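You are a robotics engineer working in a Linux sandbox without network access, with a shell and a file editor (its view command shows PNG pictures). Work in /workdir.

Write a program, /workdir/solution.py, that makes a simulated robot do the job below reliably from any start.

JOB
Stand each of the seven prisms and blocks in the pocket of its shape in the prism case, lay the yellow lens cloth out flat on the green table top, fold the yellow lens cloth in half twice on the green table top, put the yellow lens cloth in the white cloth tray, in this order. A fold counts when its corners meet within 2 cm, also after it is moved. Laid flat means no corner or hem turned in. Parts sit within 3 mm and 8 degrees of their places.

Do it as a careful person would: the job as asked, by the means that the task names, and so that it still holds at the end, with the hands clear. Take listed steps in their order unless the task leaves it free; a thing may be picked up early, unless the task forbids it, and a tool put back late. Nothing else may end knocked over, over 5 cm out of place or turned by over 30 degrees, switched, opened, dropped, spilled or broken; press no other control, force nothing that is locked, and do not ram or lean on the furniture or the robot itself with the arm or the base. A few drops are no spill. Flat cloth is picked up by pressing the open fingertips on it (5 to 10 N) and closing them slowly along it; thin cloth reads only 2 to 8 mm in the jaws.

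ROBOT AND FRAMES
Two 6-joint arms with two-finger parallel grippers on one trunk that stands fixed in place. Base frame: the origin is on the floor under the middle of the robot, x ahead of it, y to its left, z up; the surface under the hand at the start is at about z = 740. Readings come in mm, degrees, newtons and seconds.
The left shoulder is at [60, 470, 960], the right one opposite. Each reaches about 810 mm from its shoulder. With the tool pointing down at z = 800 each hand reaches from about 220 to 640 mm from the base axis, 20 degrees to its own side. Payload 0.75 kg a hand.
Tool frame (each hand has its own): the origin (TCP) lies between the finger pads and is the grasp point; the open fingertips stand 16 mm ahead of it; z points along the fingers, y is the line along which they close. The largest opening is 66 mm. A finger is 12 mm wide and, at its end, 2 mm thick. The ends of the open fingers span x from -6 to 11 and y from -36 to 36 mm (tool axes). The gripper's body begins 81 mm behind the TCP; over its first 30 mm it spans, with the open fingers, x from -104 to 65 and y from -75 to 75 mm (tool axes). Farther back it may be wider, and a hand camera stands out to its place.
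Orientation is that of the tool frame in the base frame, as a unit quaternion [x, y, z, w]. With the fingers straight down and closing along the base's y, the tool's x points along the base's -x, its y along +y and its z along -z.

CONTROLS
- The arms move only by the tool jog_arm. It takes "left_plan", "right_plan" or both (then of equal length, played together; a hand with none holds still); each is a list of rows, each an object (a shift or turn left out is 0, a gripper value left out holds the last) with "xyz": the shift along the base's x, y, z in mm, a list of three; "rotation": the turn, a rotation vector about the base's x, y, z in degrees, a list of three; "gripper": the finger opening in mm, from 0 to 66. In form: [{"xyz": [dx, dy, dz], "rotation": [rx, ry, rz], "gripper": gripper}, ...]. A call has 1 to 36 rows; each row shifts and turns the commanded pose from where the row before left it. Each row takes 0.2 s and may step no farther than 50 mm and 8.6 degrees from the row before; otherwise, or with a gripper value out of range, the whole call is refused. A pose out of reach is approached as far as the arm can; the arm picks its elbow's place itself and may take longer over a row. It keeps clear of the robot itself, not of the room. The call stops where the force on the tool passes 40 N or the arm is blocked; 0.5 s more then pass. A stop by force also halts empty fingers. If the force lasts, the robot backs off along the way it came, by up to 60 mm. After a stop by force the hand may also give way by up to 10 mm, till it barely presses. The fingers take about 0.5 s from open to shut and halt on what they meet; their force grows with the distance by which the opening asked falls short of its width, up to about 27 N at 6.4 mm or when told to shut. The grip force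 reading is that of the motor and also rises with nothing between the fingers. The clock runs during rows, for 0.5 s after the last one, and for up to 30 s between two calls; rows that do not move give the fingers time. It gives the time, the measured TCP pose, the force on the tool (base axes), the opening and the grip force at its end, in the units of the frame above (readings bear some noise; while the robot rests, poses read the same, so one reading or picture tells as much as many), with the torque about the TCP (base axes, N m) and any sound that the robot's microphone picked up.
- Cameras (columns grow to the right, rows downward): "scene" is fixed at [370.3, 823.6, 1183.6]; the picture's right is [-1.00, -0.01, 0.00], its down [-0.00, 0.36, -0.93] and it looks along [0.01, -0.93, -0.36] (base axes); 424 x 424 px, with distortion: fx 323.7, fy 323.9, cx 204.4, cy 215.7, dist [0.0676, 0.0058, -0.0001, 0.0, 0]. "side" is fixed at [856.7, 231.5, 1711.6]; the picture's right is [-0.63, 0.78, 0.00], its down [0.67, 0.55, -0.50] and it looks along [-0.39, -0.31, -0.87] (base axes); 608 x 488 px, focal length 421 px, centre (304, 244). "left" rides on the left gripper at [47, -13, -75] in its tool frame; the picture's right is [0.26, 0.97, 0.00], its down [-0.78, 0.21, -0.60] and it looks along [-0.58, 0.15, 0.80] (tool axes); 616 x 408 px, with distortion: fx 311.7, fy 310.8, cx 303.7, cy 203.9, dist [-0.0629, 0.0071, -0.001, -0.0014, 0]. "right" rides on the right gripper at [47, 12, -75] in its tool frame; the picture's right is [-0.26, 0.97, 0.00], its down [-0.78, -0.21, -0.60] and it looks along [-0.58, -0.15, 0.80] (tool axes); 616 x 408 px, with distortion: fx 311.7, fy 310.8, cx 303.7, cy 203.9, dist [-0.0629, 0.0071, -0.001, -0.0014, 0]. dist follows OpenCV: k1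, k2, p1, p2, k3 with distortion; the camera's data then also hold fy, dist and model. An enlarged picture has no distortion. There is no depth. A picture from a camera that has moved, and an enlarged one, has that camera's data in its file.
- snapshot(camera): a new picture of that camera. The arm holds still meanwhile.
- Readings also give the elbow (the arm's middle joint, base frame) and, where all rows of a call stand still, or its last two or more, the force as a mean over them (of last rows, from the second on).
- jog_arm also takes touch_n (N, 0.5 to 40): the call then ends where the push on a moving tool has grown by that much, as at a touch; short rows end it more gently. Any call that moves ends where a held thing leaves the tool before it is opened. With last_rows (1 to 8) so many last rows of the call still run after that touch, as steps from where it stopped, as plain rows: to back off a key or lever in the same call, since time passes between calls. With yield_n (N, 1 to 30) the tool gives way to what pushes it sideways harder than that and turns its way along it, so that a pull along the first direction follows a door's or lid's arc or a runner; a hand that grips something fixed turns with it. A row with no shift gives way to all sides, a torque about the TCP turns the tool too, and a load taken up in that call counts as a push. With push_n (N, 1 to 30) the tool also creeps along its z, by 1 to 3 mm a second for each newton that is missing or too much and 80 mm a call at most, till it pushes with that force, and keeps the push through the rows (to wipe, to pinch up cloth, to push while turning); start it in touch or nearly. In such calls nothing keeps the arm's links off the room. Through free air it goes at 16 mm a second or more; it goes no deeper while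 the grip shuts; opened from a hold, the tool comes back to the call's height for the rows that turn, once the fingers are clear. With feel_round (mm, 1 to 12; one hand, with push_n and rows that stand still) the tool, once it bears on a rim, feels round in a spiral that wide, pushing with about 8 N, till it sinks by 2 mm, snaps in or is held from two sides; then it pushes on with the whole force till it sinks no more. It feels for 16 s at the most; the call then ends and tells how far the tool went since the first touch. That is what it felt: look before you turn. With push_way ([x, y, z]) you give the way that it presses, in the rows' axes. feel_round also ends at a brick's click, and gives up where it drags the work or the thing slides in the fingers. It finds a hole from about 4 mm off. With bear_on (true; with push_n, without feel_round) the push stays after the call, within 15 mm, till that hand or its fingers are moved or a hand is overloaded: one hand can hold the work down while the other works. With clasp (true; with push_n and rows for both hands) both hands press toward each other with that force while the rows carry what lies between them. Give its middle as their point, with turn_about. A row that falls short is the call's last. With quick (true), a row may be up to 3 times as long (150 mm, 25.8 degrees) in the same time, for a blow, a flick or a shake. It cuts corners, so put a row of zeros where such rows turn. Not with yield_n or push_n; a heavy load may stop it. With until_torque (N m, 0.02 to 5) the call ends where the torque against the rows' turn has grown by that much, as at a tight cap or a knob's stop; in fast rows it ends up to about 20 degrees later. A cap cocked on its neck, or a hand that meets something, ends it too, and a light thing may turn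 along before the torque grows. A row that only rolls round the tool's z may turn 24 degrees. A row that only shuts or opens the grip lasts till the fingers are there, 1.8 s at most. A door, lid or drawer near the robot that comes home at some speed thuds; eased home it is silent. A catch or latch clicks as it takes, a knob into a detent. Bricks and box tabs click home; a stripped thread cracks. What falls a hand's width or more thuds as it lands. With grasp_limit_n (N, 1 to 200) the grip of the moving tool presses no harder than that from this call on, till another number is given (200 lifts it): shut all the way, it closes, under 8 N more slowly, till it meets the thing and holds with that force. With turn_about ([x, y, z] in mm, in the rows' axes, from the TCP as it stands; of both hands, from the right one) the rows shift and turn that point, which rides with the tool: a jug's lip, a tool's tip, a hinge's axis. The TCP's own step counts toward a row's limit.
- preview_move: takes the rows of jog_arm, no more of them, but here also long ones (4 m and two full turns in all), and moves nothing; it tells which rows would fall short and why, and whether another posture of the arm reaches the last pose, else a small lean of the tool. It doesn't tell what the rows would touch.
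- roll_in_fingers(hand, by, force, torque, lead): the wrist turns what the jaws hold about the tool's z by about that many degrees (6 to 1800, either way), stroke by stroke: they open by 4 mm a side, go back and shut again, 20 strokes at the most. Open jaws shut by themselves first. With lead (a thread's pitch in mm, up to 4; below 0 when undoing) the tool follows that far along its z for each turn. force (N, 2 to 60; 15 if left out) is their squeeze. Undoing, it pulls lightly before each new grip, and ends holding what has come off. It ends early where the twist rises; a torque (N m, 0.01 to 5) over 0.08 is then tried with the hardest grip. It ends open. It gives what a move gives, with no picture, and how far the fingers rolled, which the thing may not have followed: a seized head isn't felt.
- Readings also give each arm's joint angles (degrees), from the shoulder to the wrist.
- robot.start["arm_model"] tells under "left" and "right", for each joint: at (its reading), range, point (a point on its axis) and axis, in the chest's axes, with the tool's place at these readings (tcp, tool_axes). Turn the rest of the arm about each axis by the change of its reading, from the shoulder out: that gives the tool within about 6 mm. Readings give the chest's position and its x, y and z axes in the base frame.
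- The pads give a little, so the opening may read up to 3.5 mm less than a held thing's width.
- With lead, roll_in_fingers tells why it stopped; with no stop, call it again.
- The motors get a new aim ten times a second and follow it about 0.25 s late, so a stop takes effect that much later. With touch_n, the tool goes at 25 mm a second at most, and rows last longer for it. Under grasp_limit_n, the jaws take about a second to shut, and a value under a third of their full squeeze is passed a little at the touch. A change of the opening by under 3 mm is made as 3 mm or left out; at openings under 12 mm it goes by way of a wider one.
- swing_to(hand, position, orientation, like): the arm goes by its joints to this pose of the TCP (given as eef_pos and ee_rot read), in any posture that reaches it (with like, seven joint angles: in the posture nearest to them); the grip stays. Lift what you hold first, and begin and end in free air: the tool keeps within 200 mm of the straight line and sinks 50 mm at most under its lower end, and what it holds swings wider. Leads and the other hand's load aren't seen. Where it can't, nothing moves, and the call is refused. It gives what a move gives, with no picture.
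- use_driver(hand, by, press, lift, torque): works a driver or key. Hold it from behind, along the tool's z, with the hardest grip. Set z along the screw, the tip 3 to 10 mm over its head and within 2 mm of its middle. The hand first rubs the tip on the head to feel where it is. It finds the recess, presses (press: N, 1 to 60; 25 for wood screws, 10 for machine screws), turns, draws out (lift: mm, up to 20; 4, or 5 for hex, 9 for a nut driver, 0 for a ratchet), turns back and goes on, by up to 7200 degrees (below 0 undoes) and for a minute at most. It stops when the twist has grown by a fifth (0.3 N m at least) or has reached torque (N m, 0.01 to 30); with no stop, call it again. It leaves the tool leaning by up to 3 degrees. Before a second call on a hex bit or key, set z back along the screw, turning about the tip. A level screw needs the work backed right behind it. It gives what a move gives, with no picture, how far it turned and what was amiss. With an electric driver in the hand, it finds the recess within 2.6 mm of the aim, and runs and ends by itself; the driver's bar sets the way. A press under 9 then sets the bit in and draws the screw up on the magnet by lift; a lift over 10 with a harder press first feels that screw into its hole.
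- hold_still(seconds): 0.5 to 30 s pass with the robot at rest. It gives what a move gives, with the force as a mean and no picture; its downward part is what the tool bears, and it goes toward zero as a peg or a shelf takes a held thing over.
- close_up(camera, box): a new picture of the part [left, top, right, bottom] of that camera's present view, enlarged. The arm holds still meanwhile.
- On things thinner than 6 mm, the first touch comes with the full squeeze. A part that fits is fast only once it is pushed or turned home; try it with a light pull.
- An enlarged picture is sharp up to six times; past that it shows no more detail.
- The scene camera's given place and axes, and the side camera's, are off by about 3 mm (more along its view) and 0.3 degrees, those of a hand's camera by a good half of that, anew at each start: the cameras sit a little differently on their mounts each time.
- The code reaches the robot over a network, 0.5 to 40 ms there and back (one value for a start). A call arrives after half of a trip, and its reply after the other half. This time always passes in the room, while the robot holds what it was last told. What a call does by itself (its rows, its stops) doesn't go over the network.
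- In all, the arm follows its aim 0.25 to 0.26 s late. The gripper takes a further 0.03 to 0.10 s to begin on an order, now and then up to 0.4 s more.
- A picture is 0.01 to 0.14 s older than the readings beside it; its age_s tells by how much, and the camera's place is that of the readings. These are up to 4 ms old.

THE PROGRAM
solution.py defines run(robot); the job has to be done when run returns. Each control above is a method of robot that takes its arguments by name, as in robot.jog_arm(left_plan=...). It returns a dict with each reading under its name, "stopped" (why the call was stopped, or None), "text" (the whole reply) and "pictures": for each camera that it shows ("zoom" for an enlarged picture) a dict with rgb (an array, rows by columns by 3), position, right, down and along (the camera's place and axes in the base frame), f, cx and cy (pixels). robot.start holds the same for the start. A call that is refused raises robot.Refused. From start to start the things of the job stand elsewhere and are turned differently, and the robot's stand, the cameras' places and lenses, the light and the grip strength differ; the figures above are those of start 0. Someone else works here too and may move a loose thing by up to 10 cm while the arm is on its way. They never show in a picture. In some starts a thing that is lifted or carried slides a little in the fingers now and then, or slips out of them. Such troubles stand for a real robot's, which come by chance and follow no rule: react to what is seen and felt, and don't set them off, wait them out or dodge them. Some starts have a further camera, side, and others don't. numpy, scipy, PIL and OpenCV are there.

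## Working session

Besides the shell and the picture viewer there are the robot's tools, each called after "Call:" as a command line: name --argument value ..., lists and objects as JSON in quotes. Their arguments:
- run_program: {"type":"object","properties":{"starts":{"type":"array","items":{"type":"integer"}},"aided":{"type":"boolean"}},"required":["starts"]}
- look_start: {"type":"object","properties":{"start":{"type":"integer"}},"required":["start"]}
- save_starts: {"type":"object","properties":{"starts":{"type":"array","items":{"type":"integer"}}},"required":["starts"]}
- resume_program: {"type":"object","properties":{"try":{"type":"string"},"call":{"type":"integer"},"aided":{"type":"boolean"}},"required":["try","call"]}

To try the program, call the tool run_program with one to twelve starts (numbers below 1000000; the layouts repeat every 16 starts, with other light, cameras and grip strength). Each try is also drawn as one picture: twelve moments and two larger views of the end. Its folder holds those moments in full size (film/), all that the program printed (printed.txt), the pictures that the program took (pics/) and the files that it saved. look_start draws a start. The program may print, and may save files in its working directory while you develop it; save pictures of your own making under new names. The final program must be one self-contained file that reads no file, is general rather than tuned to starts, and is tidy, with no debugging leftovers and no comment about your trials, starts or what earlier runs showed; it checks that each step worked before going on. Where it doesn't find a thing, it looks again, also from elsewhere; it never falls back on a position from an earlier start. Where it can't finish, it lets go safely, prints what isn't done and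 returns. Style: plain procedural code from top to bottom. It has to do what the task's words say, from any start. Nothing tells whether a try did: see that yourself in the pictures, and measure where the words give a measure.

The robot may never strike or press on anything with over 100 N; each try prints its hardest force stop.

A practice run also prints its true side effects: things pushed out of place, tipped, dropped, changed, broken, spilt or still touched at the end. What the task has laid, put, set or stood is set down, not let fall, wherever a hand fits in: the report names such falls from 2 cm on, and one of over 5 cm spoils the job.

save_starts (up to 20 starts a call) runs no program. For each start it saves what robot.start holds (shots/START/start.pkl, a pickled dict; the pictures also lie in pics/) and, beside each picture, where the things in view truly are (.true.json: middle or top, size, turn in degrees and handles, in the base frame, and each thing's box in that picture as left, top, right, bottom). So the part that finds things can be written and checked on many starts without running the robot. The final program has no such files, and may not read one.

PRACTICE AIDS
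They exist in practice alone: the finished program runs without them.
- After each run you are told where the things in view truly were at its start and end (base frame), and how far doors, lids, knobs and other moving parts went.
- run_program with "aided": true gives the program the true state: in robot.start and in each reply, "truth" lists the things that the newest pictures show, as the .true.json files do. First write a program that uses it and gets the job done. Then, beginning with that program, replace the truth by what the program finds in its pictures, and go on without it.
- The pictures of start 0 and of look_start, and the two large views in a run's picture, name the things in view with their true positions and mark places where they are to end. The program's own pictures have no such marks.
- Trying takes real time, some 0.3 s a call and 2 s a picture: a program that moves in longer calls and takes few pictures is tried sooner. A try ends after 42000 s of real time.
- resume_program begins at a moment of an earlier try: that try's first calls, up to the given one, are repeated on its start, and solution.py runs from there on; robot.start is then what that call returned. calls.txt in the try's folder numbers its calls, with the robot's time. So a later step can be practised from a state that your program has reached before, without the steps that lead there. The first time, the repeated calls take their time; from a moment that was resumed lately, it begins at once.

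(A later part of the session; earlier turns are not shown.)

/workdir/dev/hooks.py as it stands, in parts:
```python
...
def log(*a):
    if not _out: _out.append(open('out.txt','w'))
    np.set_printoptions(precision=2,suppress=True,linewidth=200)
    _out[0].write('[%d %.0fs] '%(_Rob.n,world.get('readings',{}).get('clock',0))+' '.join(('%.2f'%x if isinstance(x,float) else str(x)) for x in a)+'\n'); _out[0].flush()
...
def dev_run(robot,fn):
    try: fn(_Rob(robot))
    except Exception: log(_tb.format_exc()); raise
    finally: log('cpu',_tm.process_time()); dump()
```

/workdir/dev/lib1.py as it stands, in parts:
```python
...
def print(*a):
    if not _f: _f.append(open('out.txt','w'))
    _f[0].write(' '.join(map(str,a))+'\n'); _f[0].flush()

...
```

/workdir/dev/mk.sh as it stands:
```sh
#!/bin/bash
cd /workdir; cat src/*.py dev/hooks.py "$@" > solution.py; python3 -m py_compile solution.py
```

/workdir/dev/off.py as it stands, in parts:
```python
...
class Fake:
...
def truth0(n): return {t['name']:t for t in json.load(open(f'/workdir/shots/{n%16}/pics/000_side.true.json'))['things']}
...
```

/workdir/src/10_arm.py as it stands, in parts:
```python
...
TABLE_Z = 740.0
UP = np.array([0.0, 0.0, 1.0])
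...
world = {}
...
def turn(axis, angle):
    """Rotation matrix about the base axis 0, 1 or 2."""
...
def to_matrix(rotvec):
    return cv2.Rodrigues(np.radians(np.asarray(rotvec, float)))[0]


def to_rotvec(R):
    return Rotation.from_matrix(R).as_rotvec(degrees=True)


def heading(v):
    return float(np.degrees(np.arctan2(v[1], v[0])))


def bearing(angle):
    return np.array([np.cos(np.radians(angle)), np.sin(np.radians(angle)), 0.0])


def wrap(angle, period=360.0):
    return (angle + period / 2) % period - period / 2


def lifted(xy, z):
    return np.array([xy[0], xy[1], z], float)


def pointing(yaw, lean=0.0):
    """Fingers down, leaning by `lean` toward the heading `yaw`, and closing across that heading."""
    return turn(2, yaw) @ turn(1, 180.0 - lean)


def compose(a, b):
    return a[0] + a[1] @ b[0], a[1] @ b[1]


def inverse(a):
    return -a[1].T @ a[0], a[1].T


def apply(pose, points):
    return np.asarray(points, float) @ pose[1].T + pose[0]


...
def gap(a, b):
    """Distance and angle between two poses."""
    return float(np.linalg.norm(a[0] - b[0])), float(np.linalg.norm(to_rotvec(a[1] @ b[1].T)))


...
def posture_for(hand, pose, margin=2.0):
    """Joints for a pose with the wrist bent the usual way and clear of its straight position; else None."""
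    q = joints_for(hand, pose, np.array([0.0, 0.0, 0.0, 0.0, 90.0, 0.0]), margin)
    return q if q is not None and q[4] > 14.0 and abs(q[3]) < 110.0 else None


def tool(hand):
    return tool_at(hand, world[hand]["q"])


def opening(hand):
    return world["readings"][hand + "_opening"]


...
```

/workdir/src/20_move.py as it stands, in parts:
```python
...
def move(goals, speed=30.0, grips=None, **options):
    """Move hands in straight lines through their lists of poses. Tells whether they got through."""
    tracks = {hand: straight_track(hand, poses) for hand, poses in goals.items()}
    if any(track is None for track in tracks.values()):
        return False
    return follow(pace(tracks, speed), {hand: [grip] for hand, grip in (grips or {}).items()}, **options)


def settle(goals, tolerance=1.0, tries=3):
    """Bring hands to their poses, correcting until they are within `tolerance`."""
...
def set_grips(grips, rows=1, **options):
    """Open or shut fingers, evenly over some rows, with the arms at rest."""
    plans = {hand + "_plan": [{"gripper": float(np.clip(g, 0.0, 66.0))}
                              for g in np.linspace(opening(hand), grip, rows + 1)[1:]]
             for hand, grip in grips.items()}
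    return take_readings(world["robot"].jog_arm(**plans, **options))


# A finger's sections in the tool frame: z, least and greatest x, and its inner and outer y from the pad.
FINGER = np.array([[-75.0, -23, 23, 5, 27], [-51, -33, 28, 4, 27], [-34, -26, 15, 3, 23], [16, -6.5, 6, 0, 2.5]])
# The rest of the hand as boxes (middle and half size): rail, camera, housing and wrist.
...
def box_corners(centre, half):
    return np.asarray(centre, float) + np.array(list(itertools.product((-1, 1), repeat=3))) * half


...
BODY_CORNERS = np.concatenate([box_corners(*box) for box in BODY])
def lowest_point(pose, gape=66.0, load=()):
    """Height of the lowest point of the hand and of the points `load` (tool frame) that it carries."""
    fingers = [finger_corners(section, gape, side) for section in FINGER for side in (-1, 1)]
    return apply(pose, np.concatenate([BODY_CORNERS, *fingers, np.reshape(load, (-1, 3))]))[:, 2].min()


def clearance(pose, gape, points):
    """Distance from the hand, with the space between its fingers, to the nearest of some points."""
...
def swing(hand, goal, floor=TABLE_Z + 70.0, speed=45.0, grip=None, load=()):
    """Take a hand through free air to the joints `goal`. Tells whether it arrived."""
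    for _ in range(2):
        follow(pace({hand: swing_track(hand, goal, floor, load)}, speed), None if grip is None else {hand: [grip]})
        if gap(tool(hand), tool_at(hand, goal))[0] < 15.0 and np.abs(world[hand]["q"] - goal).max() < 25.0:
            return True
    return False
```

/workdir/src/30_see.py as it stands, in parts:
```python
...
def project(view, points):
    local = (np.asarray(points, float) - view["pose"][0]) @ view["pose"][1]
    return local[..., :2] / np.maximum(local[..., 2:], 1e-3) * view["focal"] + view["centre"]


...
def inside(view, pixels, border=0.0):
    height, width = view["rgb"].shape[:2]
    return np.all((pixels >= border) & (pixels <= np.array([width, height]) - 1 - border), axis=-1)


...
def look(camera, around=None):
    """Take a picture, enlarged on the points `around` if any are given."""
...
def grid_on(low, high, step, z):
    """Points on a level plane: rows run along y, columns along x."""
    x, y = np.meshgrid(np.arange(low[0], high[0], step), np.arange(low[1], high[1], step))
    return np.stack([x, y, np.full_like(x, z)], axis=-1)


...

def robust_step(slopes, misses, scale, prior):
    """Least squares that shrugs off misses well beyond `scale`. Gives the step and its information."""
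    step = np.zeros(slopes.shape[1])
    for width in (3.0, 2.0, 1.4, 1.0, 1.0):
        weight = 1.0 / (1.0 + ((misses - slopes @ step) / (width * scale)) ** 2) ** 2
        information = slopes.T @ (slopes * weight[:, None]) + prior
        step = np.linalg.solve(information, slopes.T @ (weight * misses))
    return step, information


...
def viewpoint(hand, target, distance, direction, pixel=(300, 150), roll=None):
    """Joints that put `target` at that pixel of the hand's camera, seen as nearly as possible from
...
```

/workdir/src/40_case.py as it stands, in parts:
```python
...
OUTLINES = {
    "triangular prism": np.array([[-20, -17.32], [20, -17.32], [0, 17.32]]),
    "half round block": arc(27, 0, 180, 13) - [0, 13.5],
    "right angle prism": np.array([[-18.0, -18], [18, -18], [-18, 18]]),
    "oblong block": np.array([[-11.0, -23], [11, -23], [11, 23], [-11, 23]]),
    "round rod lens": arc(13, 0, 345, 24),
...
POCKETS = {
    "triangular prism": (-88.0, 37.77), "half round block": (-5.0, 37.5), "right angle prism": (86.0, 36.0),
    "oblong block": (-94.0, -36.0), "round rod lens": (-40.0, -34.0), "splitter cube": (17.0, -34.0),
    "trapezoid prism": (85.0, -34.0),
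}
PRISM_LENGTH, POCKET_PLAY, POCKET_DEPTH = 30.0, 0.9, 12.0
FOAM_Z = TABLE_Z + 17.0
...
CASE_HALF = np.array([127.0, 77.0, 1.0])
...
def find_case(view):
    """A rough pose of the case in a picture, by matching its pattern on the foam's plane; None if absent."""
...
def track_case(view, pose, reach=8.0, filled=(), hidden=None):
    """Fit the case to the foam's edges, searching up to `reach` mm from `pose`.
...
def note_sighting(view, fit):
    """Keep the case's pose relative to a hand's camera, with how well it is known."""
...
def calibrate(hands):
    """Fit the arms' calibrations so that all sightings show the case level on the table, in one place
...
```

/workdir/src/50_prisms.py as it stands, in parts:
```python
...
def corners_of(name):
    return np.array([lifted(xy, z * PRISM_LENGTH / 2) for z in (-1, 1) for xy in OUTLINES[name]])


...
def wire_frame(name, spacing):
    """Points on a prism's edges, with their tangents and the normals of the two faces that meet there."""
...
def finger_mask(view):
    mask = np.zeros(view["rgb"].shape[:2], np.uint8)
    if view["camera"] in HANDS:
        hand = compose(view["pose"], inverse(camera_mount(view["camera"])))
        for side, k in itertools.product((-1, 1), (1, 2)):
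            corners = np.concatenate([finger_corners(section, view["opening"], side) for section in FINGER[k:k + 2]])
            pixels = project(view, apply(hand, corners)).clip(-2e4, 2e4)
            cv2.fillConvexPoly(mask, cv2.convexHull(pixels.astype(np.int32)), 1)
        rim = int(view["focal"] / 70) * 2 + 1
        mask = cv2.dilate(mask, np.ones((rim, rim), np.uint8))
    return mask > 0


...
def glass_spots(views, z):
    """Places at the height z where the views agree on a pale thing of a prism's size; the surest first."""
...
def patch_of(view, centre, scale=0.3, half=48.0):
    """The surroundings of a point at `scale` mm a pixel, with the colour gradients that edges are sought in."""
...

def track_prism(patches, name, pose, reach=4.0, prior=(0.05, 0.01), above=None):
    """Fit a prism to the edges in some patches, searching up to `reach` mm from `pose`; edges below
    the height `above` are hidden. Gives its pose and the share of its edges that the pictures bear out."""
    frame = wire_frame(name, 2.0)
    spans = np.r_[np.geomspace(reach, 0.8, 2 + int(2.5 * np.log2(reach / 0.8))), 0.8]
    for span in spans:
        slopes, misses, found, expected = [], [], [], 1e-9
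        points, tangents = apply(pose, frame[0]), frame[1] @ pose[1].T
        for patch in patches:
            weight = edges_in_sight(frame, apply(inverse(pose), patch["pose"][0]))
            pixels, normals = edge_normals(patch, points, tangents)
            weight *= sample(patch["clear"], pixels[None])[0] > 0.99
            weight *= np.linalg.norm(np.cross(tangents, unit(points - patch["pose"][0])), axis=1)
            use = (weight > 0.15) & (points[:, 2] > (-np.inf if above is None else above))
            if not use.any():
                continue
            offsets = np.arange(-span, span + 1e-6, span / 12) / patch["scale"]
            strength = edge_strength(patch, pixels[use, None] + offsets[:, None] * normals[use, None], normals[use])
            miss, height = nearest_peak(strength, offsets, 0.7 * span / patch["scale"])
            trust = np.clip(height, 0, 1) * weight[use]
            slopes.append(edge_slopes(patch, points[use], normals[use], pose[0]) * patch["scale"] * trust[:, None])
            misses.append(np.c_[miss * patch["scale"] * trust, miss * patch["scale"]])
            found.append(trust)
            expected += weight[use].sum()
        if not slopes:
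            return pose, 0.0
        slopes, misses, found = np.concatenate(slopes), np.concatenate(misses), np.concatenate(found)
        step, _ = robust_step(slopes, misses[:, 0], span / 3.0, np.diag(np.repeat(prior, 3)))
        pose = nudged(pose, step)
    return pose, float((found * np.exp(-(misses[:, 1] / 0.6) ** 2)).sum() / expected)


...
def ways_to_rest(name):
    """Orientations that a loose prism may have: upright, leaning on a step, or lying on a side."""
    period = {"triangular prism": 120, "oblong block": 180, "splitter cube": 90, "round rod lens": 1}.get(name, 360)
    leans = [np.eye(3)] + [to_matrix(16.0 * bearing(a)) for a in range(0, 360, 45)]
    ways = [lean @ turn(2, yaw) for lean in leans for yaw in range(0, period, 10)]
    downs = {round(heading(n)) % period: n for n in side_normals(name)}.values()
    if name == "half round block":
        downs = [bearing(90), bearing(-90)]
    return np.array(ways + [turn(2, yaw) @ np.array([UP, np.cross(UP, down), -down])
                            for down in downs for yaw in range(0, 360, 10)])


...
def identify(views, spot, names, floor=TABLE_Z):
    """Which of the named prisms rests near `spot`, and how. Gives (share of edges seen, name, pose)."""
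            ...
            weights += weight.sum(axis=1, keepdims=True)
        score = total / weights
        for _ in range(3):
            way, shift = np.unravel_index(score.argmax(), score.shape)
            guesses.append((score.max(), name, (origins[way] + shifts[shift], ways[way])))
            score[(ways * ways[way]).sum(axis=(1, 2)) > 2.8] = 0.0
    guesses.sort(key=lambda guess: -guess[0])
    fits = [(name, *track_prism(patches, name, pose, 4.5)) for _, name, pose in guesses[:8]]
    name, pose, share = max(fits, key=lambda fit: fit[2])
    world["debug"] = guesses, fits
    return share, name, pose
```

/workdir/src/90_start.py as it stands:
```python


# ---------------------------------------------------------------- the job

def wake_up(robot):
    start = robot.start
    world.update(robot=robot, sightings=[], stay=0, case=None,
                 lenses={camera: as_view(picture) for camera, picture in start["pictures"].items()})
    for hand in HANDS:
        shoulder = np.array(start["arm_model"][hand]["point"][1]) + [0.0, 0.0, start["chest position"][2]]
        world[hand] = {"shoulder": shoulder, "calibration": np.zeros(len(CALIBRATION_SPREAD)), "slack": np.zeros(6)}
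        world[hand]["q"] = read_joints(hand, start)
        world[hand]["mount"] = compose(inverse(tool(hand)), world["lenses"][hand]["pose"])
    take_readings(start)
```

View /workdir/v/a.png

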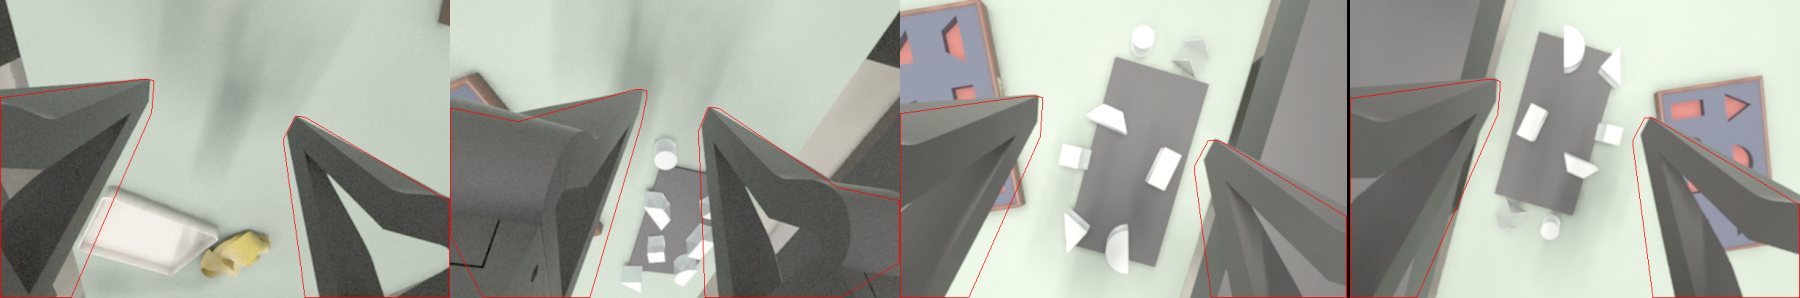

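```bash
cd /workdir && python3 - <<'E'
s=open('src/20_move.py').read()
s=s.replace("FINGER = np.array([[-75.0, -23, 23, 5, 27], [-51, -33, 28, 4, 27], [-34, -26, 15, 3, 23], [16, -6.5, 6, 0, 2.5]])",
"FINGER = np.array([[-75.0, -25, 23, 5, 28], [-51, -36, 27, 4, 28], [-34, -29, 13, 3, 24], [16, -7, 5.5, 0, 2.5]])")
open('src/20_move.py','w').write(s)
s=open('src/50_prisms.py').read()
s=s.replace("itertools.product((-1, 1), (1, 2))","itertools.product((-1, 1), range(3))")
s=s.replace('''def track_prism(patches, name, pose, reach=4.0, prior=(0.05, 0.01), above=None):
    """Fit a prism to the edges in some patches, searching up to `reach` mm from `pose`; edges below
    the height `above` are hidden. Gives its pose and the share of its edges that the pictures bear out."""
    frame = wire_frame(name, 2.0)
''','''def track_prism(patches, name, pose, reach=4.0, stiffness=(0.1, 0.1, 0.1, 0.03, 0.03, 0.03), above=-np.inf):
    """Fit a prism to the edges in some patches, searching up to `reach` mm from `pose` and tied to it with
    a `stiffness`; edges below the height `above` are hidden. Gives its pose and the share of its edges seen."""
    frame, guess = wire_frame(name, 2.0), pose
''')
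s=s.replace("(points[:, 2] > (-np.inf if above is None else above))","(points[:, 2] > above)")
s=s.replace('''        step, _ = robust_step(slopes, misses[:, 0], span / 3.0, np.diag(np.repeat(prior, 3)))
''','''        back = np.r_[guess[0] - pose[0], to_rotvec(guess[1] @ pose[1].T)]
        step = back + robust_step(slopes, misses[:, 0] - slopes @ back, span / 3.0, np.diag(stiffness) ** 2, -back)[0]
''')
s=s.replace('''    period = {"triangular prism": 120, "oblong block": 180, "splitter cube": 90, "round rod lens": 1}.get(name, 360)
''','''    period = PERIODS.get(name, 360)
''').replace("for yaw in range(0, period, 10)]","for yaw in range(0, period - 5, 10)]")
s=s.replace('''    name, pose, share = max(fits, key=lambda fit: fit[2])
    world["debug"] = guesses, fits
    return share, name, pose
''','''    name, pose, share = max(fits, key=lambda fit: fit[2])
    return share, name, pose
''')
open('src/50_prisms.py','w').write(s)
s=open('src/30_see.py').read()
s=s.replace('''def robust_step(slopes, misses, scale, prior):''','''def robust_step(slopes, misses, scale, prior, step=0.0):''').replace("    step = np.zeros(slopes.shape[1])\n","    step = step + np.zeros(slopes.shape[1])\n")
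open('src/30_see.py','w').write(s)
s=open('src/40_case.py').read()
s=s.replace('''PRISM_LENGTH, POCKET_PLAY''','''PERIODS = {"triangular prism": 120, "oblong block": 180, "splitter cube": 90, "round rod lens": 15}
PRISM_LENGTH, POCKET_PLAY''')
open('src/40_case.py','w').write(s)
E
cat > src/45_calibrate.py <<'E'


def sight_line(outward, tilt):
    """A direction that looks down, tilted toward a heading."""
    return bearing(outward) * np.sin(np.radians(tilt)) - UP * np.cos(np.radians(tilt))


def level(pose):
    return lifted(pose[0], FOAM_Z), turn(2, heading(pose[1][:, 0]))


def sight_case(view, anew=False):
    """Fit the case in a picture, near where it was last seen or else anywhere. None if that fails."""
    hidden = finger_mask(view)
    fit = None if anew or world["case"] is None else track_case(view, world["case"], 10.0, world["seated"], hidden)
    if fit is None:
        rough = find_case(view)
        fit = rough and track_case(view, rough, 12.0, world["seated"], hidden)
    return fit


def locate_case():
    """Find the case with the fixed cameras or, failing that, with the left hand's. Tells whether it was found."""
    for camera in [c for c in ("side", "scene") if c in world["lenses"]]:
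        rough = find_case(look(camera))
        if rough:
            view = look(camera, apply(rough, box_corners([0, 0, 0], CASE_HALF + 15.0)))
            fit = track_case(view, rough, 12.0, world["seated"])
            world["case"] = level(fit[0] if fit else rough)
            return True
    for y in (300.0, 50.0, 550.0):
        q = viewpoint("left", np.array([560.0, y, TABLE_Z]), 420.0, sight_line(0.0, 20.0))
        fit = q is not None and swing("left", q, grip=66.0) and sight_case(look("left"), anew=True)
        if fit:
            world["case"] = level(fit[0])
            return True
    return False


# Views of the case for calibration: distance, tilt, and heading and roll away from the arm's own heading.
CALIBRATION_VIEWS = [(300, 20, 0, 0), (260, 30, -70, -60), (330, 10, 0, -80), (260, 50, -20, -10),
                     (260, 30, 70, 60), (330, 10, 0, 80), (220, 20, 0, 0), (300, 45, 40, -40), (300, 45, -40, 50)]


def calibrate_arm(hand, hands):
    """Look at the case from many sides and fit the calibration of `hands`. Tells whether enough views agree."""
    for distance, tilt, side, roll in CALIBRATION_VIEWS:
        own = [s for s in world["sightings"] if s["hand"] == hand]
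        away = world["case"][0] - world[hand]["shoulder"]
        distance += 0.8 * max(0.0, np.linalg.norm(away[:2]) - 600.0)
        q = viewpoint(hand, world["case"][0], distance, sight_line(heading(away) + side, tilt), (300, 170),
                      heading(away) + roll)
        if q is None or not swing(hand, q, grip=66.0):
            continue
        view = look(hand, apply(world["case"], box_corners([0, 0, 0], CASE_HALF + 5.0)) if len(own) > 1 else None)
        fit = sight_case(view, anew=len(own) < 2)
        if fit:
            add_sighting(view, fit, len(own) > 1)
            calibrate(hands)
    return sum(s["hand"] == hand and s["misfit"] < 8.0 for s in world["sightings"]) >= 4


def add_sighting(view, fit, trusted=True):
    """Note a sighting, as that of a new stay if the case is clearly not where it was."""
    shift, twist = gap(level(fit[0]), world["case"])
    if trusted and (shift > 12.0 or twist > 3.0):
        world["stay"] += 1
    note_sighting(view, fit)
E
cat > src/60_handle.py <<'E'


# ---------------------------------------------------------------- handling the prisms, with the left hand

CARRY_Z = TABLE_Z + 47.0
# Ways to pinch a prism: the heading along which the fingers close, a point of that line, and how unsteady it is.
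PINCHES = {
    "triangular prism": [(angle, (0.0, -5.77), 0.0) for angle in (30, 90, 150)],
    "half round block": [(90, (0, 0), 0.0), (0, (0, -12.0), 60.0)],
    "right angle prism": [(45, (0, 0), 0.0), (135, (0, 0), 90.0)],
    "oblong block": [(0, (0, 0), 0.0), (90, (0, 0), 3.0)],
    "round rod lens": [(angle, (0, 0), 0.0) for angle in range(0, 180, 30)],
    "splitter cube": [(0, (0, 0), 0.0), (90, (0, 0), 0.0)],
    "trapezoid prism": [(90, (0, 0), 0.0), (0, (0, -10.0), 80.0)],
}


def righted(name, pose):
    """The same placement of a prism, described with its upper end up: every shape has a mirror line."""
    mirror = 45.0 if name == "right angle prism" else 90.0
    return pose if pose[1][2, 2] >= 0 else (pose[0], pose[1] @ to_matrix(180.0 * bearing(mirror)))


def is_lying(pose):
    return abs(pose[1][2, 2]) < 0.7


def seat(name, yaw=0.0):
    """Pose of a prism that stands in its pocket."""
    return compose(world["case"], (lifted(POCKETS[name], PRISM_LENGTH / 2 - POCKET_DEPTH), turn(2, yaw)))


def shifted(pose, by):
    return pose[0] + by, pose[1]


def obstacles(but):
    """Points on all that stands about, except for the prism `but`."""
    poses = dict(world["loose"], **{name: seat(name) for name in world["seated"]})
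    points = [apply(pose, wire_frame(name, 4.0)[0]) for name, pose in poses.items() if name != but]
    lid = grid_on(-CASE_HALF, CASE_HALF + 0.1, 7.0, 0.0).reshape(-1, 3)
    return np.concatenate(points + [apply(world["case"], lid)])


def across(name, angle, point):
    """Middle and width of a prism along a closing direction."""
    extent = (OUTLINES[name] - point) @ bearing(angle)[:2]
    return lifted(point, 0.0) + bearing(angle) * (extent.max() + extent.min()) / 2, np.ptp(extent)


def upright_holds(name):
    """Holds on a prism's upper half: (the tool's pose in the prism's frame, width, cost)."""
    for (angle, point, unsteady), side, lean in itertools.product(
            PINCHES[name], (-90, 90), (0, 12, -12, 24, -24, 34, -34, 44)):
        middle, width = across(name, angle, point)
        R = pointing(angle + side, lean)
        under = 5.0 * R[2, 2] - 6.5 * abs(R[2, 0])
        yield (middle - UP * under - 11.0 * R[:, 2], R), width, unsteady + 0.5 * abs(lean)


def strain(pose, gape, points, retreat):
    """How awkward a pose of the tool is, or None if it or the way back from it is out of reach or cramped."""
    q, back = posture_for("left", pose), posture_for("left", shifted(pose, retreat))
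    if q is None or back is None or np.abs(q - back).max() > 50.0 or lowest_point(pose, gape) < TABLE_Z - 1.5:
        return None
    room = clearance(pose, gape, points[points[:, 2] > FOAM_Z + 1.0])
    body = apply(pose, BODY_CORNERS)
    if room < 3.0 or clearance(pose, gape, points) < 1.5 or body[:, 2].min() < TABLE_Z + 15.0 or body[:, 0].min() < 150.0:
        return None
    return 3.0 * max(0.0, 10.0 - room) + max(0.0, 50.0 - q[2]) + max(0.0, 35.0 - q[4]) + 0.1 * abs(q[3]) + 0.03 * abs(q[5])


def best_transfer(name, pose, holds, goals):
    """The best way to take a prism from `pose` to one of the poses `goals`: (cost, hold, width, goal), or None."""
    points, best = obstacles(name), None
    for hold, width, cost in sorted(holds, key=lambda option: option[2]):
        if best and cost > best[0]:
            break
        grasp = compose(pose, hold)
        taking = strain(grasp, min(width + 14.0, 66.0), points, -45.0 * grasp[1][:, 2])
        for goal in goals if taking is not None else []:
            leaving = strain(compose(goal, hold), width + 8.0, points, 40.0 * UP)
            if leaving is not None and (best is None or cost + taking + leaving < best[0]):
                best = (cost + taking + leaving, hold, width, goal)
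    return best


def seats(name):
    return [seat(name, yaw) for yaw in range(0, 360, PERIODS.get(name, 360))]


def close_look(spot, tilt, side):
    """An enlarged picture of the surroundings of a spot; None if the hand cannot get there."""
    outward = heading(spot - world["left"]["shoulder"])
    q = viewpoint("left", spot, 200.0, sight_line(outward + side, tilt), (300, 130))
    return look("left", box_corners(spot, [36, 36, 20])) if q is not None and swing("left", q, grip=66.0) else None


def shows(view, spot):
    pixel = project(view, spot)
    return inside(view, pixel, 15.0) and not finger_mask(view)[int(pixel[1]), int(pixel[0])]


def examine(spots, views):
    """Tell which of the missing prisms rest at these spots, looking closer where the views leave doubt."""
    for spot in spots:
        names = [name for name in OUTLINES if name not in world["seated"] and name not in world["loose"]]
        known = list(world["loose"].values()) + [seat(name) for name in world["seated"]]
        if not names or any(np.linalg.norm((pose[0] - spot)[:2]) < 17.0 for pose in known):
            continue
        seeing = [view for view in views if shows(view, spot)]
        share, name, pose = identify(seeing, spot, names) if len(seeing) > 1 else (0.0, None, None)
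        if share < 0.65:
            near = [view for view in (close_look(spot, *way) for way in ((5, 0), (32, 60), (32, -60))) if view]
            share, name, pose = identify(near, spot, names) if len(near) > 1 else (0.0, None, None)
        if share > 0.6:
            world["loose"][name] = righted(name, pose)


def survey():
    """Look over the left arm's part of the table until all loose prisms are found."""
    world["loose"], views = {}, []
    rounds = [[(340, 130, -90), (350, 330, -90), (350, 480, 90), (420, 250, 90), (400, 330, 0)],
              [(330, 30, -45), (480, 80, -90), (520, 300, 0), (500, 520, 90), (340, 620, 90), (330, 300, 45)],
              [(400, -80, -60), (620, 150, -45), (650, 400, 0), (600, 620, 45), (420, 700, 60)]]
    for places in rounds:
        for x, y, roll in places:
            q = viewpoint("left", np.array([x, y, TABLE_Z]), 310.0, sight_line(roll, 12.0), (300, 170), roll)
            if q is not None and swing("left", q, grip=66.0):
                views.append(look("left"))
        world["free"] = views
        examine([spot for spot in glass_spots(views, TABLE_Z + 16.0) if spot[0] > 225.0], views)
        if len(world["loose"]) + len(world["seated"]) == len(OUTLINES):
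            break


def pick(name, hold, width):
    """Take a loose prism and lift it. Gives its pose in the tool's frame, or None if it is not where it was."""
    pose, gape = world["loose"][name], min(width + 14.0, 66.0)
    grasp = compose(pose, hold)
    q = posture_for("left", shifted(grasp, -45.0 * grasp[1][:, 2]))
    if q is None or not swing("left", q, floor=CARRY_Z + 15.0, grip=66.0):
        return None
    view = look("left", box_corners(pose[0], [30, 30, 18]))
    pose, share = track_prism([patch_of(view, pose[0], 0.25)], name, pose, 4.0, (0.1, 0.1, 2.0, 0.4, 0.4, 0.03))
    if share < 0.6:
        return None
    grasp = compose(pose, hold)
    if not move({"left": [shifted(grasp, -20.0 * grasp[1][:, 2])]}, 15.0, {"left": gape}):
        return None
    move({"left": [shifted(grasp, -4.0 * grasp[1][:, 2])]}, 6.0)
    settle({"left": grasp}, 0.9, 5)
    held = compose(inverse(tool("left")), pose)
    held[0][1] -= (compose(inverse(tool("left")), grasp))[0][1]
    set_grips({"left": width - 2.0}, 3)
    set_grips({"left": 0.0})
    del world["loose"][name]
    lack = CARRY_Z - lowest_point(tool("left"), width, apply(held, corners_of(name)))
    move({"left": [shifted(tool("left"), lack * UP)]}, 15.0)
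    return held


def see_held(name, held, reach=3.0, above=-np.inf):
    """The pose of the held prism in the tool's frame as the camera shows it, or None; and the picture."""
    pose = compose(tool("left"), held)
    view = look("left", box_corners(pose[0], [34, 34, 16]))
    patch = patch_of(view, pose[0], 0.16, 42.0)
    for reach in (reach, 8.0):
        fit, share = track_prism([patch], name, pose, reach, (0.3, 0.3, 0.6, 0.1, 0.1, 0.03), above)
        if share > 0.55:
            return compose(inverse(tool("left")), fit), view
    return None, view


def misplacement(name, pose, goal):
    """How far the corners of a prism's foot are, at worst, from being right over those of `goal`."""
    foot = corners_of(name)[:len(OUTLINES[name])]
    if name == "round rod lens":
        foot = foot.mean(axis=0, keepdims=True)
    return np.linalg.norm((apply(pose, foot) - apply(goal, foot))[:, :2], axis=1).max()
E
python3 - <<'E'
s=open('/workdir/src/90_start.py').read()
s=s.replace("stay=0, case=None,","stay=0, case=None, loose={}, seated=[],")
open('/workdir/src/90_start.py','w').write(s)
E
cat > dev/t6.py <<'E'
exec(open('dev/off.py').read())
for s in range(16):
    wake_up(Fake(s)); T=truth0(s)
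    c=T['prism case']; world['case']=(lifted(c['centre'],FOAM_Z),turn(2,c['yaw']))
    f=find_case(world['lenses']['scene']); world['case']=(world['case'][0],turn(2,c['yaw']+round(wrap(heading(f[1][:,0])-c['yaw'])/90)*90))
    out=[]
    for n in OUTLINES:
        world['seated']=[m for m in OUTLINES if m!=n]
        pts=obstacles(n); best=[]
        for h,w,cost in upright_holds(n):
            for g in seats(n)[::3 if n.startswith('round') else 1]:
                st=strain(compose(g,h),w+8,pts,40*UP)
                if st is not None: best.append((cost+st,w,np.degrees(np.arcsin(-h[1][2,0]))))
        r=np.linalg.norm((seat(n)[0]-world['left']['shoulder'])[:2])
        out.append('%s r%d '%(n[:3],r)+('%d/w%d/%d'%min(best) if best else 'NONE'))
    print(s,' | '.join(out))
E
python3 dev/t6.py
```

```text
0 tri r683 20/w34/34 | hal r679 78/w54/24 | rig r684 121/w50/43 | obl r611 6/w22/12 | rou r608 6/w26/12 | spl r608 6/w25/12 | tra r615 86/w52/12
1 tri r508 0/w34/0 | hal r562 1/w27/0 | rig r629 102/w50/24 | obl r448 1/w22/0 | rou r488 0/w26/0 | spl r531 1/w25/0 | tra r586 8/w20/12
2 tri r593 7/w34/12 | hal r586 12/w27/0 | rig r594 8/w25/12 | obl r667 19/w22/24 | rou r659 13/w26/24 | spl r658 13/w25/24 | tra r663 101/w52/34
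3 tri r633 12/w34/24 | hal r550 0/w27/0 | rig r460 1/w25/0 | obl r636 15/w46/24 | rou r582 6/w26/12 | spl r525 0/w25/0 | tra r457 0/w20/0
4 tri r527 0/w34/0 | hal r600 7/w27/12 | rig r682 112/w50/34 | obl r488 2/w22/0 | rou r539 0/w26/0 | spl r593 7/w25/12 | tra r657 16/w20/24
5 tri r533 0/w34/0 | hal r497 2/w27/0 | rig r472 1/w25/0 | obl r601 7/w22/12 | rou r576 3/w26/0 | spl r557 0/w25/0 | tra r541 2/w20/0
6 tri r504 0/w34/0 | hal r471 2/w27/0 | rig r450 1/w25/0 | obl r573 1/w22/0 | rou r550 0/w26/0 | spl r533 0/w25/0 | tra r520 2/w20/0
7 tri r559 0/w34/0 | hal r510 1/w27/0 | rig r470 2/w25/0 | obl r621 15/w22/24 | rou r590 6/w26/12 | spl r562 0/w25/0 | tra r536 2/w20/0
8 tri r506 0/w34/0 | hal r470 2/w27/0 | rig r447 1/w25/0 | obl r573 2/w22/0 | rou r549 0/w26/0 | spl r531 0/w25/0 | tra r516 2/w20/0
9 tri r496 0/w34/0 | hal r541 1/w27/0 | rig r599 12/w25/0 | obl r430 0/w22/0 | rou r463 0/w26/0 | spl r500 1/w25/0 | tra r550 1/w20/0
10 tri r425 0/w34/0 | hal r506 0/w27/0 | rig r595 9/w25/12 | obl r407 2/w22/0 | rou r461 0/w26/0 | spl r518 0/w25/0 | tra r586 6/w20/12
11 tri r585 3/w34/0 | hal r566 2/w27/0 | rig r558 1/w25/0 | obl r517 0/w22/0 | rou r503 0/w26/0 | spl r492 0/w25/0 | tra r488 2/w20/0
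12 tri r630 13/w34/24 | hal r550 0/w27/0 | rig r462 0/w25/0 | obl r623 14/w46/12 | rou r570 0/w26/0 | spl r513 0/w25/0 | tra r446 0/w20/0
13 tri r439 0/w34/0 | hal r508 0/w27/0 | rig r588 7/w25/12 | obl r483 1/w22/0 | rou r521 0/w26/0 | spl r566 1/w25/0 | tra r622 15/w20/24
14 tri r484 0/w34/0 | hal r540 1/w27/0 | rig r608 24/w25/12 | obl r425 1/w22/0 | rou r466 0/w26/0 | spl r511 1/w25/0 | tra r567 0/w20/0
15 tri r572 0/w34/0 | hal r570 2/w27/0 | rig r582 8/w25/12 | obl r646 12/w22/24 | rou r641 12/w26/24 | spl r642 12/w25/24 | tra r650 95/w52/24
```

```bash
cd /workdir && python3 - <<'E'
s=open('src/45_calibrate.py').read()
s=s.replace('''def sight_case(view, anew=False):
    """Fit the case in a picture, near where it was last seen or else anywhere. None if that fails."""
    hidden = finger_mask(view)
''','''def sight_case(view, anew=False, in_front=()):
    """Fit the case in a picture, near where it was last seen or else anywhere. None if that fails."""
    hidden = finger_mask(view).astype(np.uint8)
    for name, pose in [(name, seat(name)) for name in world["seated"]] + list(in_front):
        pixels = project(view, apply(pose, corners_of(name) * 1.08)).clip(-2e4, 2e4)
        cv2.fillConvexPoly(hidden, cv2.convexHull(pixels.astype(np.int32)), 1)
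''')
open('src/45_calibrate.py','w').write(s)
E
cat > dev/e7.py <<'E'
def insert(name, held, yaw):
    def over(height):
        return compose(shifted(seat(name, yaw), (POCKET_DEPTH + height) * world['case'][1][:,2]), inverse(held))
    def state():
        p=compose(tool('left'),held); g=seat(name,yaw); rel=compose(inverse(g),p)
        return 'off',rel[0]-[0,0,POCKET_DEPTH],to_rotvec(rel[1]),'mis',misplacement(name,rel,(np.zeros(3),np.eye(3))),'F',np.array(world['readings']['left_force'])
    def measure(above=-np.inf):
        nonlocal held
        h,v=see_held(name,held,above=above)
        log('  held',h and (h[0]-held[0],to_rotvec(h[1]@held[1].T)),'open',opening('left'))
        if h: held=h
        w=look('left'); f=sight_case(w,in_front=[(name,compose(tool('left'),held))])
        if f:
            d=apply(f[0],lifted(POCKETS[name],0))-apply(world['case'],lifted(POCKETS[name],0))
            log('  case',d,to_rotvec(f[0][1]@world['case'][1].T),f[2]); world['case']=f[0]
        else: log('  case lost')
        VIEWS[-1]['fit']=VIEWS[-2]['fit']=(name,compose(tool('left'),held),world['case'])
    q=posture_for('left',over(CARRY_Z-FOAM_Z))
    swing('left',q,floor=CARRY_Z,speed=30,load=apply(held,corners_of(name)))
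    measure(); move({'left':[over(6)]},10); log(*state()); measure(); log(*state())
    for attempt in range(4):
        for i in range(12):
            move({'left':[over(2)]},5); st=state(); log('   ',*st)
            if st[4]<.5: break
        move({'left':[over(-4)]},2); st=state(); log(' down',*st)
        if st[1][2]<-1.5: break
        measure(FOAM_Z); log(' blocked',*state()); move({'left':[over(3)]},5)
    move({'left':[over(-10)]},3); log(' down',*state())
    move({'left':[over(-14)]},2); log(' down',*state())
    measure(FOAM_Z+1); log(' end',*state())
    set_grips({'left':opening('left')+10},2)
    move({'left':[shifted(tool('left'),45*UP)]},12)
    world['seated'].append(name); world['case']=level(world['case'])
def main(robot):
    wake_up(robot)
    log(locate_case(),calibrate_arm('left',['left']),world['left']['calibration'])
    world['tag']='survey'; survey(); log({n:p[0] for n,p in world['loose'].items()})
    while True:
        plans={n:best_transfer(n,p,list(upright_holds(n)),seats(n)) for n,p in world['loose'].items() if not is_lying(p)}
        log({n:p and round(p[0]) for n,p in plans.items()})
        plans={n:p for n,p in plans.items() if p}
        if not plans: break
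        name=max(plans,key=lambda n:np.linalg.norm(seat(n)[0]-world['left']['shoulder']))
        cost,hold,width,goal=plans[name]; world['tag']=name
        log(name,'width',width,'lean',np.degrees(np.arcsin(-hold[1][2,0])))
        held=pick(name,hold,width)
        if held is None: log('not there'); survey(); continue
        insert(name,held,heading((world['case'][1].T@goal[1])[:,0]))
def run(robot): dev_run(robot,main)
E
dev/mk.sh dev/e7.py
```

```text
(no output)
```

Call:
run_program --starts '[6,1]'

```text
start 6: the program ran to its end; ended at 332 s after 292 calls; force stops 0; side effects: none; picture: runs/012_start6/film.png
truly, at the start (base frame, mm): prism case middle [563.0, 422.0, 749.0], turned 102.0 degrees; triangular prism middle [301.0, 303.0, 761.0], turned -25.0 degrees; half round block middle [306.0, 475.0, 761.0], turned -98.0 degrees; right angle prism middle [384.0, 506.0, 761.0], turned -7.0 degrees; oblong block middle [303.0, 395.0, 761.0], turned -10.0 degrees; round rod lens middle [394.0, 251.0, 755.0], turned 120.0 degrees; splitter cube middle [365.0, 428.0, 761.0], turned -70.0 degrees; trapezoid prism middle [387.0, 361.0, 761.0], turned -44.0 degrees; yellow lens cloth middle [612.0, -292.0, 757.0], its own corners [[560.0, -193.0, 741.0], [637.0, -259.0, 741.0], [694.0, -429.0, 741.0], [574.0, -267.0, 763.0]], 22% lying open; green table top top [635.0, 350.0, 740.0], turned -90.0 degrees; white cloth tray inside top [380.0, -208.0, 743.0], turned -76.0 degrees; black pad middle [335.0, 400.0, 743.0], turned -90.0 degrees; white cloth tray middle [380.0, -208.0, 752.0], turned -76.0 degrees
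truly, at the end (base frame, mm): prism case middle [566.0, 422.0, 749.0], turned 103.0 degrees; triangular prism middle [557.0, 334.0, 762.0], turned -17.0 degrees; half round block middle [531.0, 409.0, 762.0], turned 103.0 degrees; right angle prism middle [513.0, 498.0, 762.0], turned 102.0 degrees; oblong block middle [622.0, 338.0, 762.0], turned 103.0 degrees; round rod lens middle [608.0, 390.0, 762.0], turned 145.0 degrees; splitter cube middle [596.0, 447.0, 762.0], turned -77.0 degrees; trapezoid prism middle [581.0, 512.0, 762.0], turned 103.0 degrees; yellow lens cloth middle [612.0, -292.0, 757.0], its own corners [[560.0, -193.0, 741.0], [637.0, -259.0, 741.0], [694.0, -429.0, 741.0], [574.0, -267.0, 763.0]], 22% lying open; green table top top [635.0, 350.0, 740.0], turned -90.0 degrees; white cloth tray inside top [380.0, -208.0, 743.0], turned -76.0 degrees; black pad middle [335.0, 400.0, 743.0], turned -90.0 degrees; white cloth tray middle [380.0, -208.0, 752.0], turned -76.0 degrees; blue t-shirt middle [587.0, 923.0, 784.0], its own corners (two of the hem, then the upper outer ends) [[493.0, 914.0, 743.0], [597.0, 941.0, 742.0], [506.0, 794.0, 752.0], [518.0, 982.0, 741.0]], the middle of its top edge [697.0, 890.0, 745.0], 12% lying open

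start 1: the program ran to its end; ended at 319 s after 274 calls; force stops 0; side effects: none; picture: runs/012_start1/film.png
truly, at the start (base frame, mm): prism case middle [589.0, 359.0, 749.0], turned -54.0 degrees; triangular prism middle [312.0, 317.0, 761.0], turned -65.0 degrees; half round block middle [307.0, 475.0, 761.0], turned -98.0 degrees; right angle prism middle [387.0, 527.0, 761.0], turned 12.0 degrees; oblong block middle [303.0, 395.0, 761.0], turned -10.0 degrees; round rod lens middle [398.0, 250.0, 755.0], turned 97.0 degrees; splitter cube middle [365.0, 428.0, 761.0], turned -70.0 degrees; trapezoid prism middle [383.0, 337.0, 761.0], turned 130.0 degrees; yellow lens cloth middle [562.0, -253.0, 755.0], its own corners [[566.0, -176.0, 741.0], [595.0, -231.0, 742.0], [619.0, -382.0, 741.0], [512.0, -257.0, 745.0]], 23% lying open; green table top top [635.0, 350.0, 740.0], turned -90.0 degrees; white cloth tray inside top [383.0, -244.0, 743.0], turned -106.0 degrees; white cloth tray middle [383.0, -244.0, 752.0], turned -106.0 degrees; black pad middle [335.0, 400.0, 743.0], turned -90.0 degrees
truly, at the end (base frame, mm): prism case middle [592.0, 358.0, 749.0], turned -54.0 degrees; triangular prism middle [573.0, 454.0, 770.0], turned -55.0 degrees; half round block middle [620.0, 384.0, 762.0], turned -54.0 degrees; right angle prism middle [672.0, 310.0, 762.0], turned -54.0 degrees; oblong block middle [508.0, 413.0, 762.0], turned -54.0 degrees; round rod lens middle [541.0, 370.0, 762.0], turned 111.0 degrees; splitter cube middle [576.0, 324.0, 762.0], turned -144.0 degrees; trapezoid prism middle [615.0, 269.0, 762.0], turned -54.0 degrees; yellow lens cloth middle [562.0, -253.0, 755.0], its own corners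 [[566.0, -176.0, 741.0], [595.0, -231.0, 742.0], [619.0, -382.0, 741.0], [512.0, -257.0, 745.0]], 23% lying open; green table top top [635.0, 350.0, 740.0], turned -90.0 degrees; white cloth tray inside top [383.0, -244.0, 743.0], turned -106.0 degrees; black pad middle [335.0, 400.0, 743.0], turned -90.0 degrees; white cloth tray middle [383.0, -244.0, 752.0], turned -106.0 degrees
```

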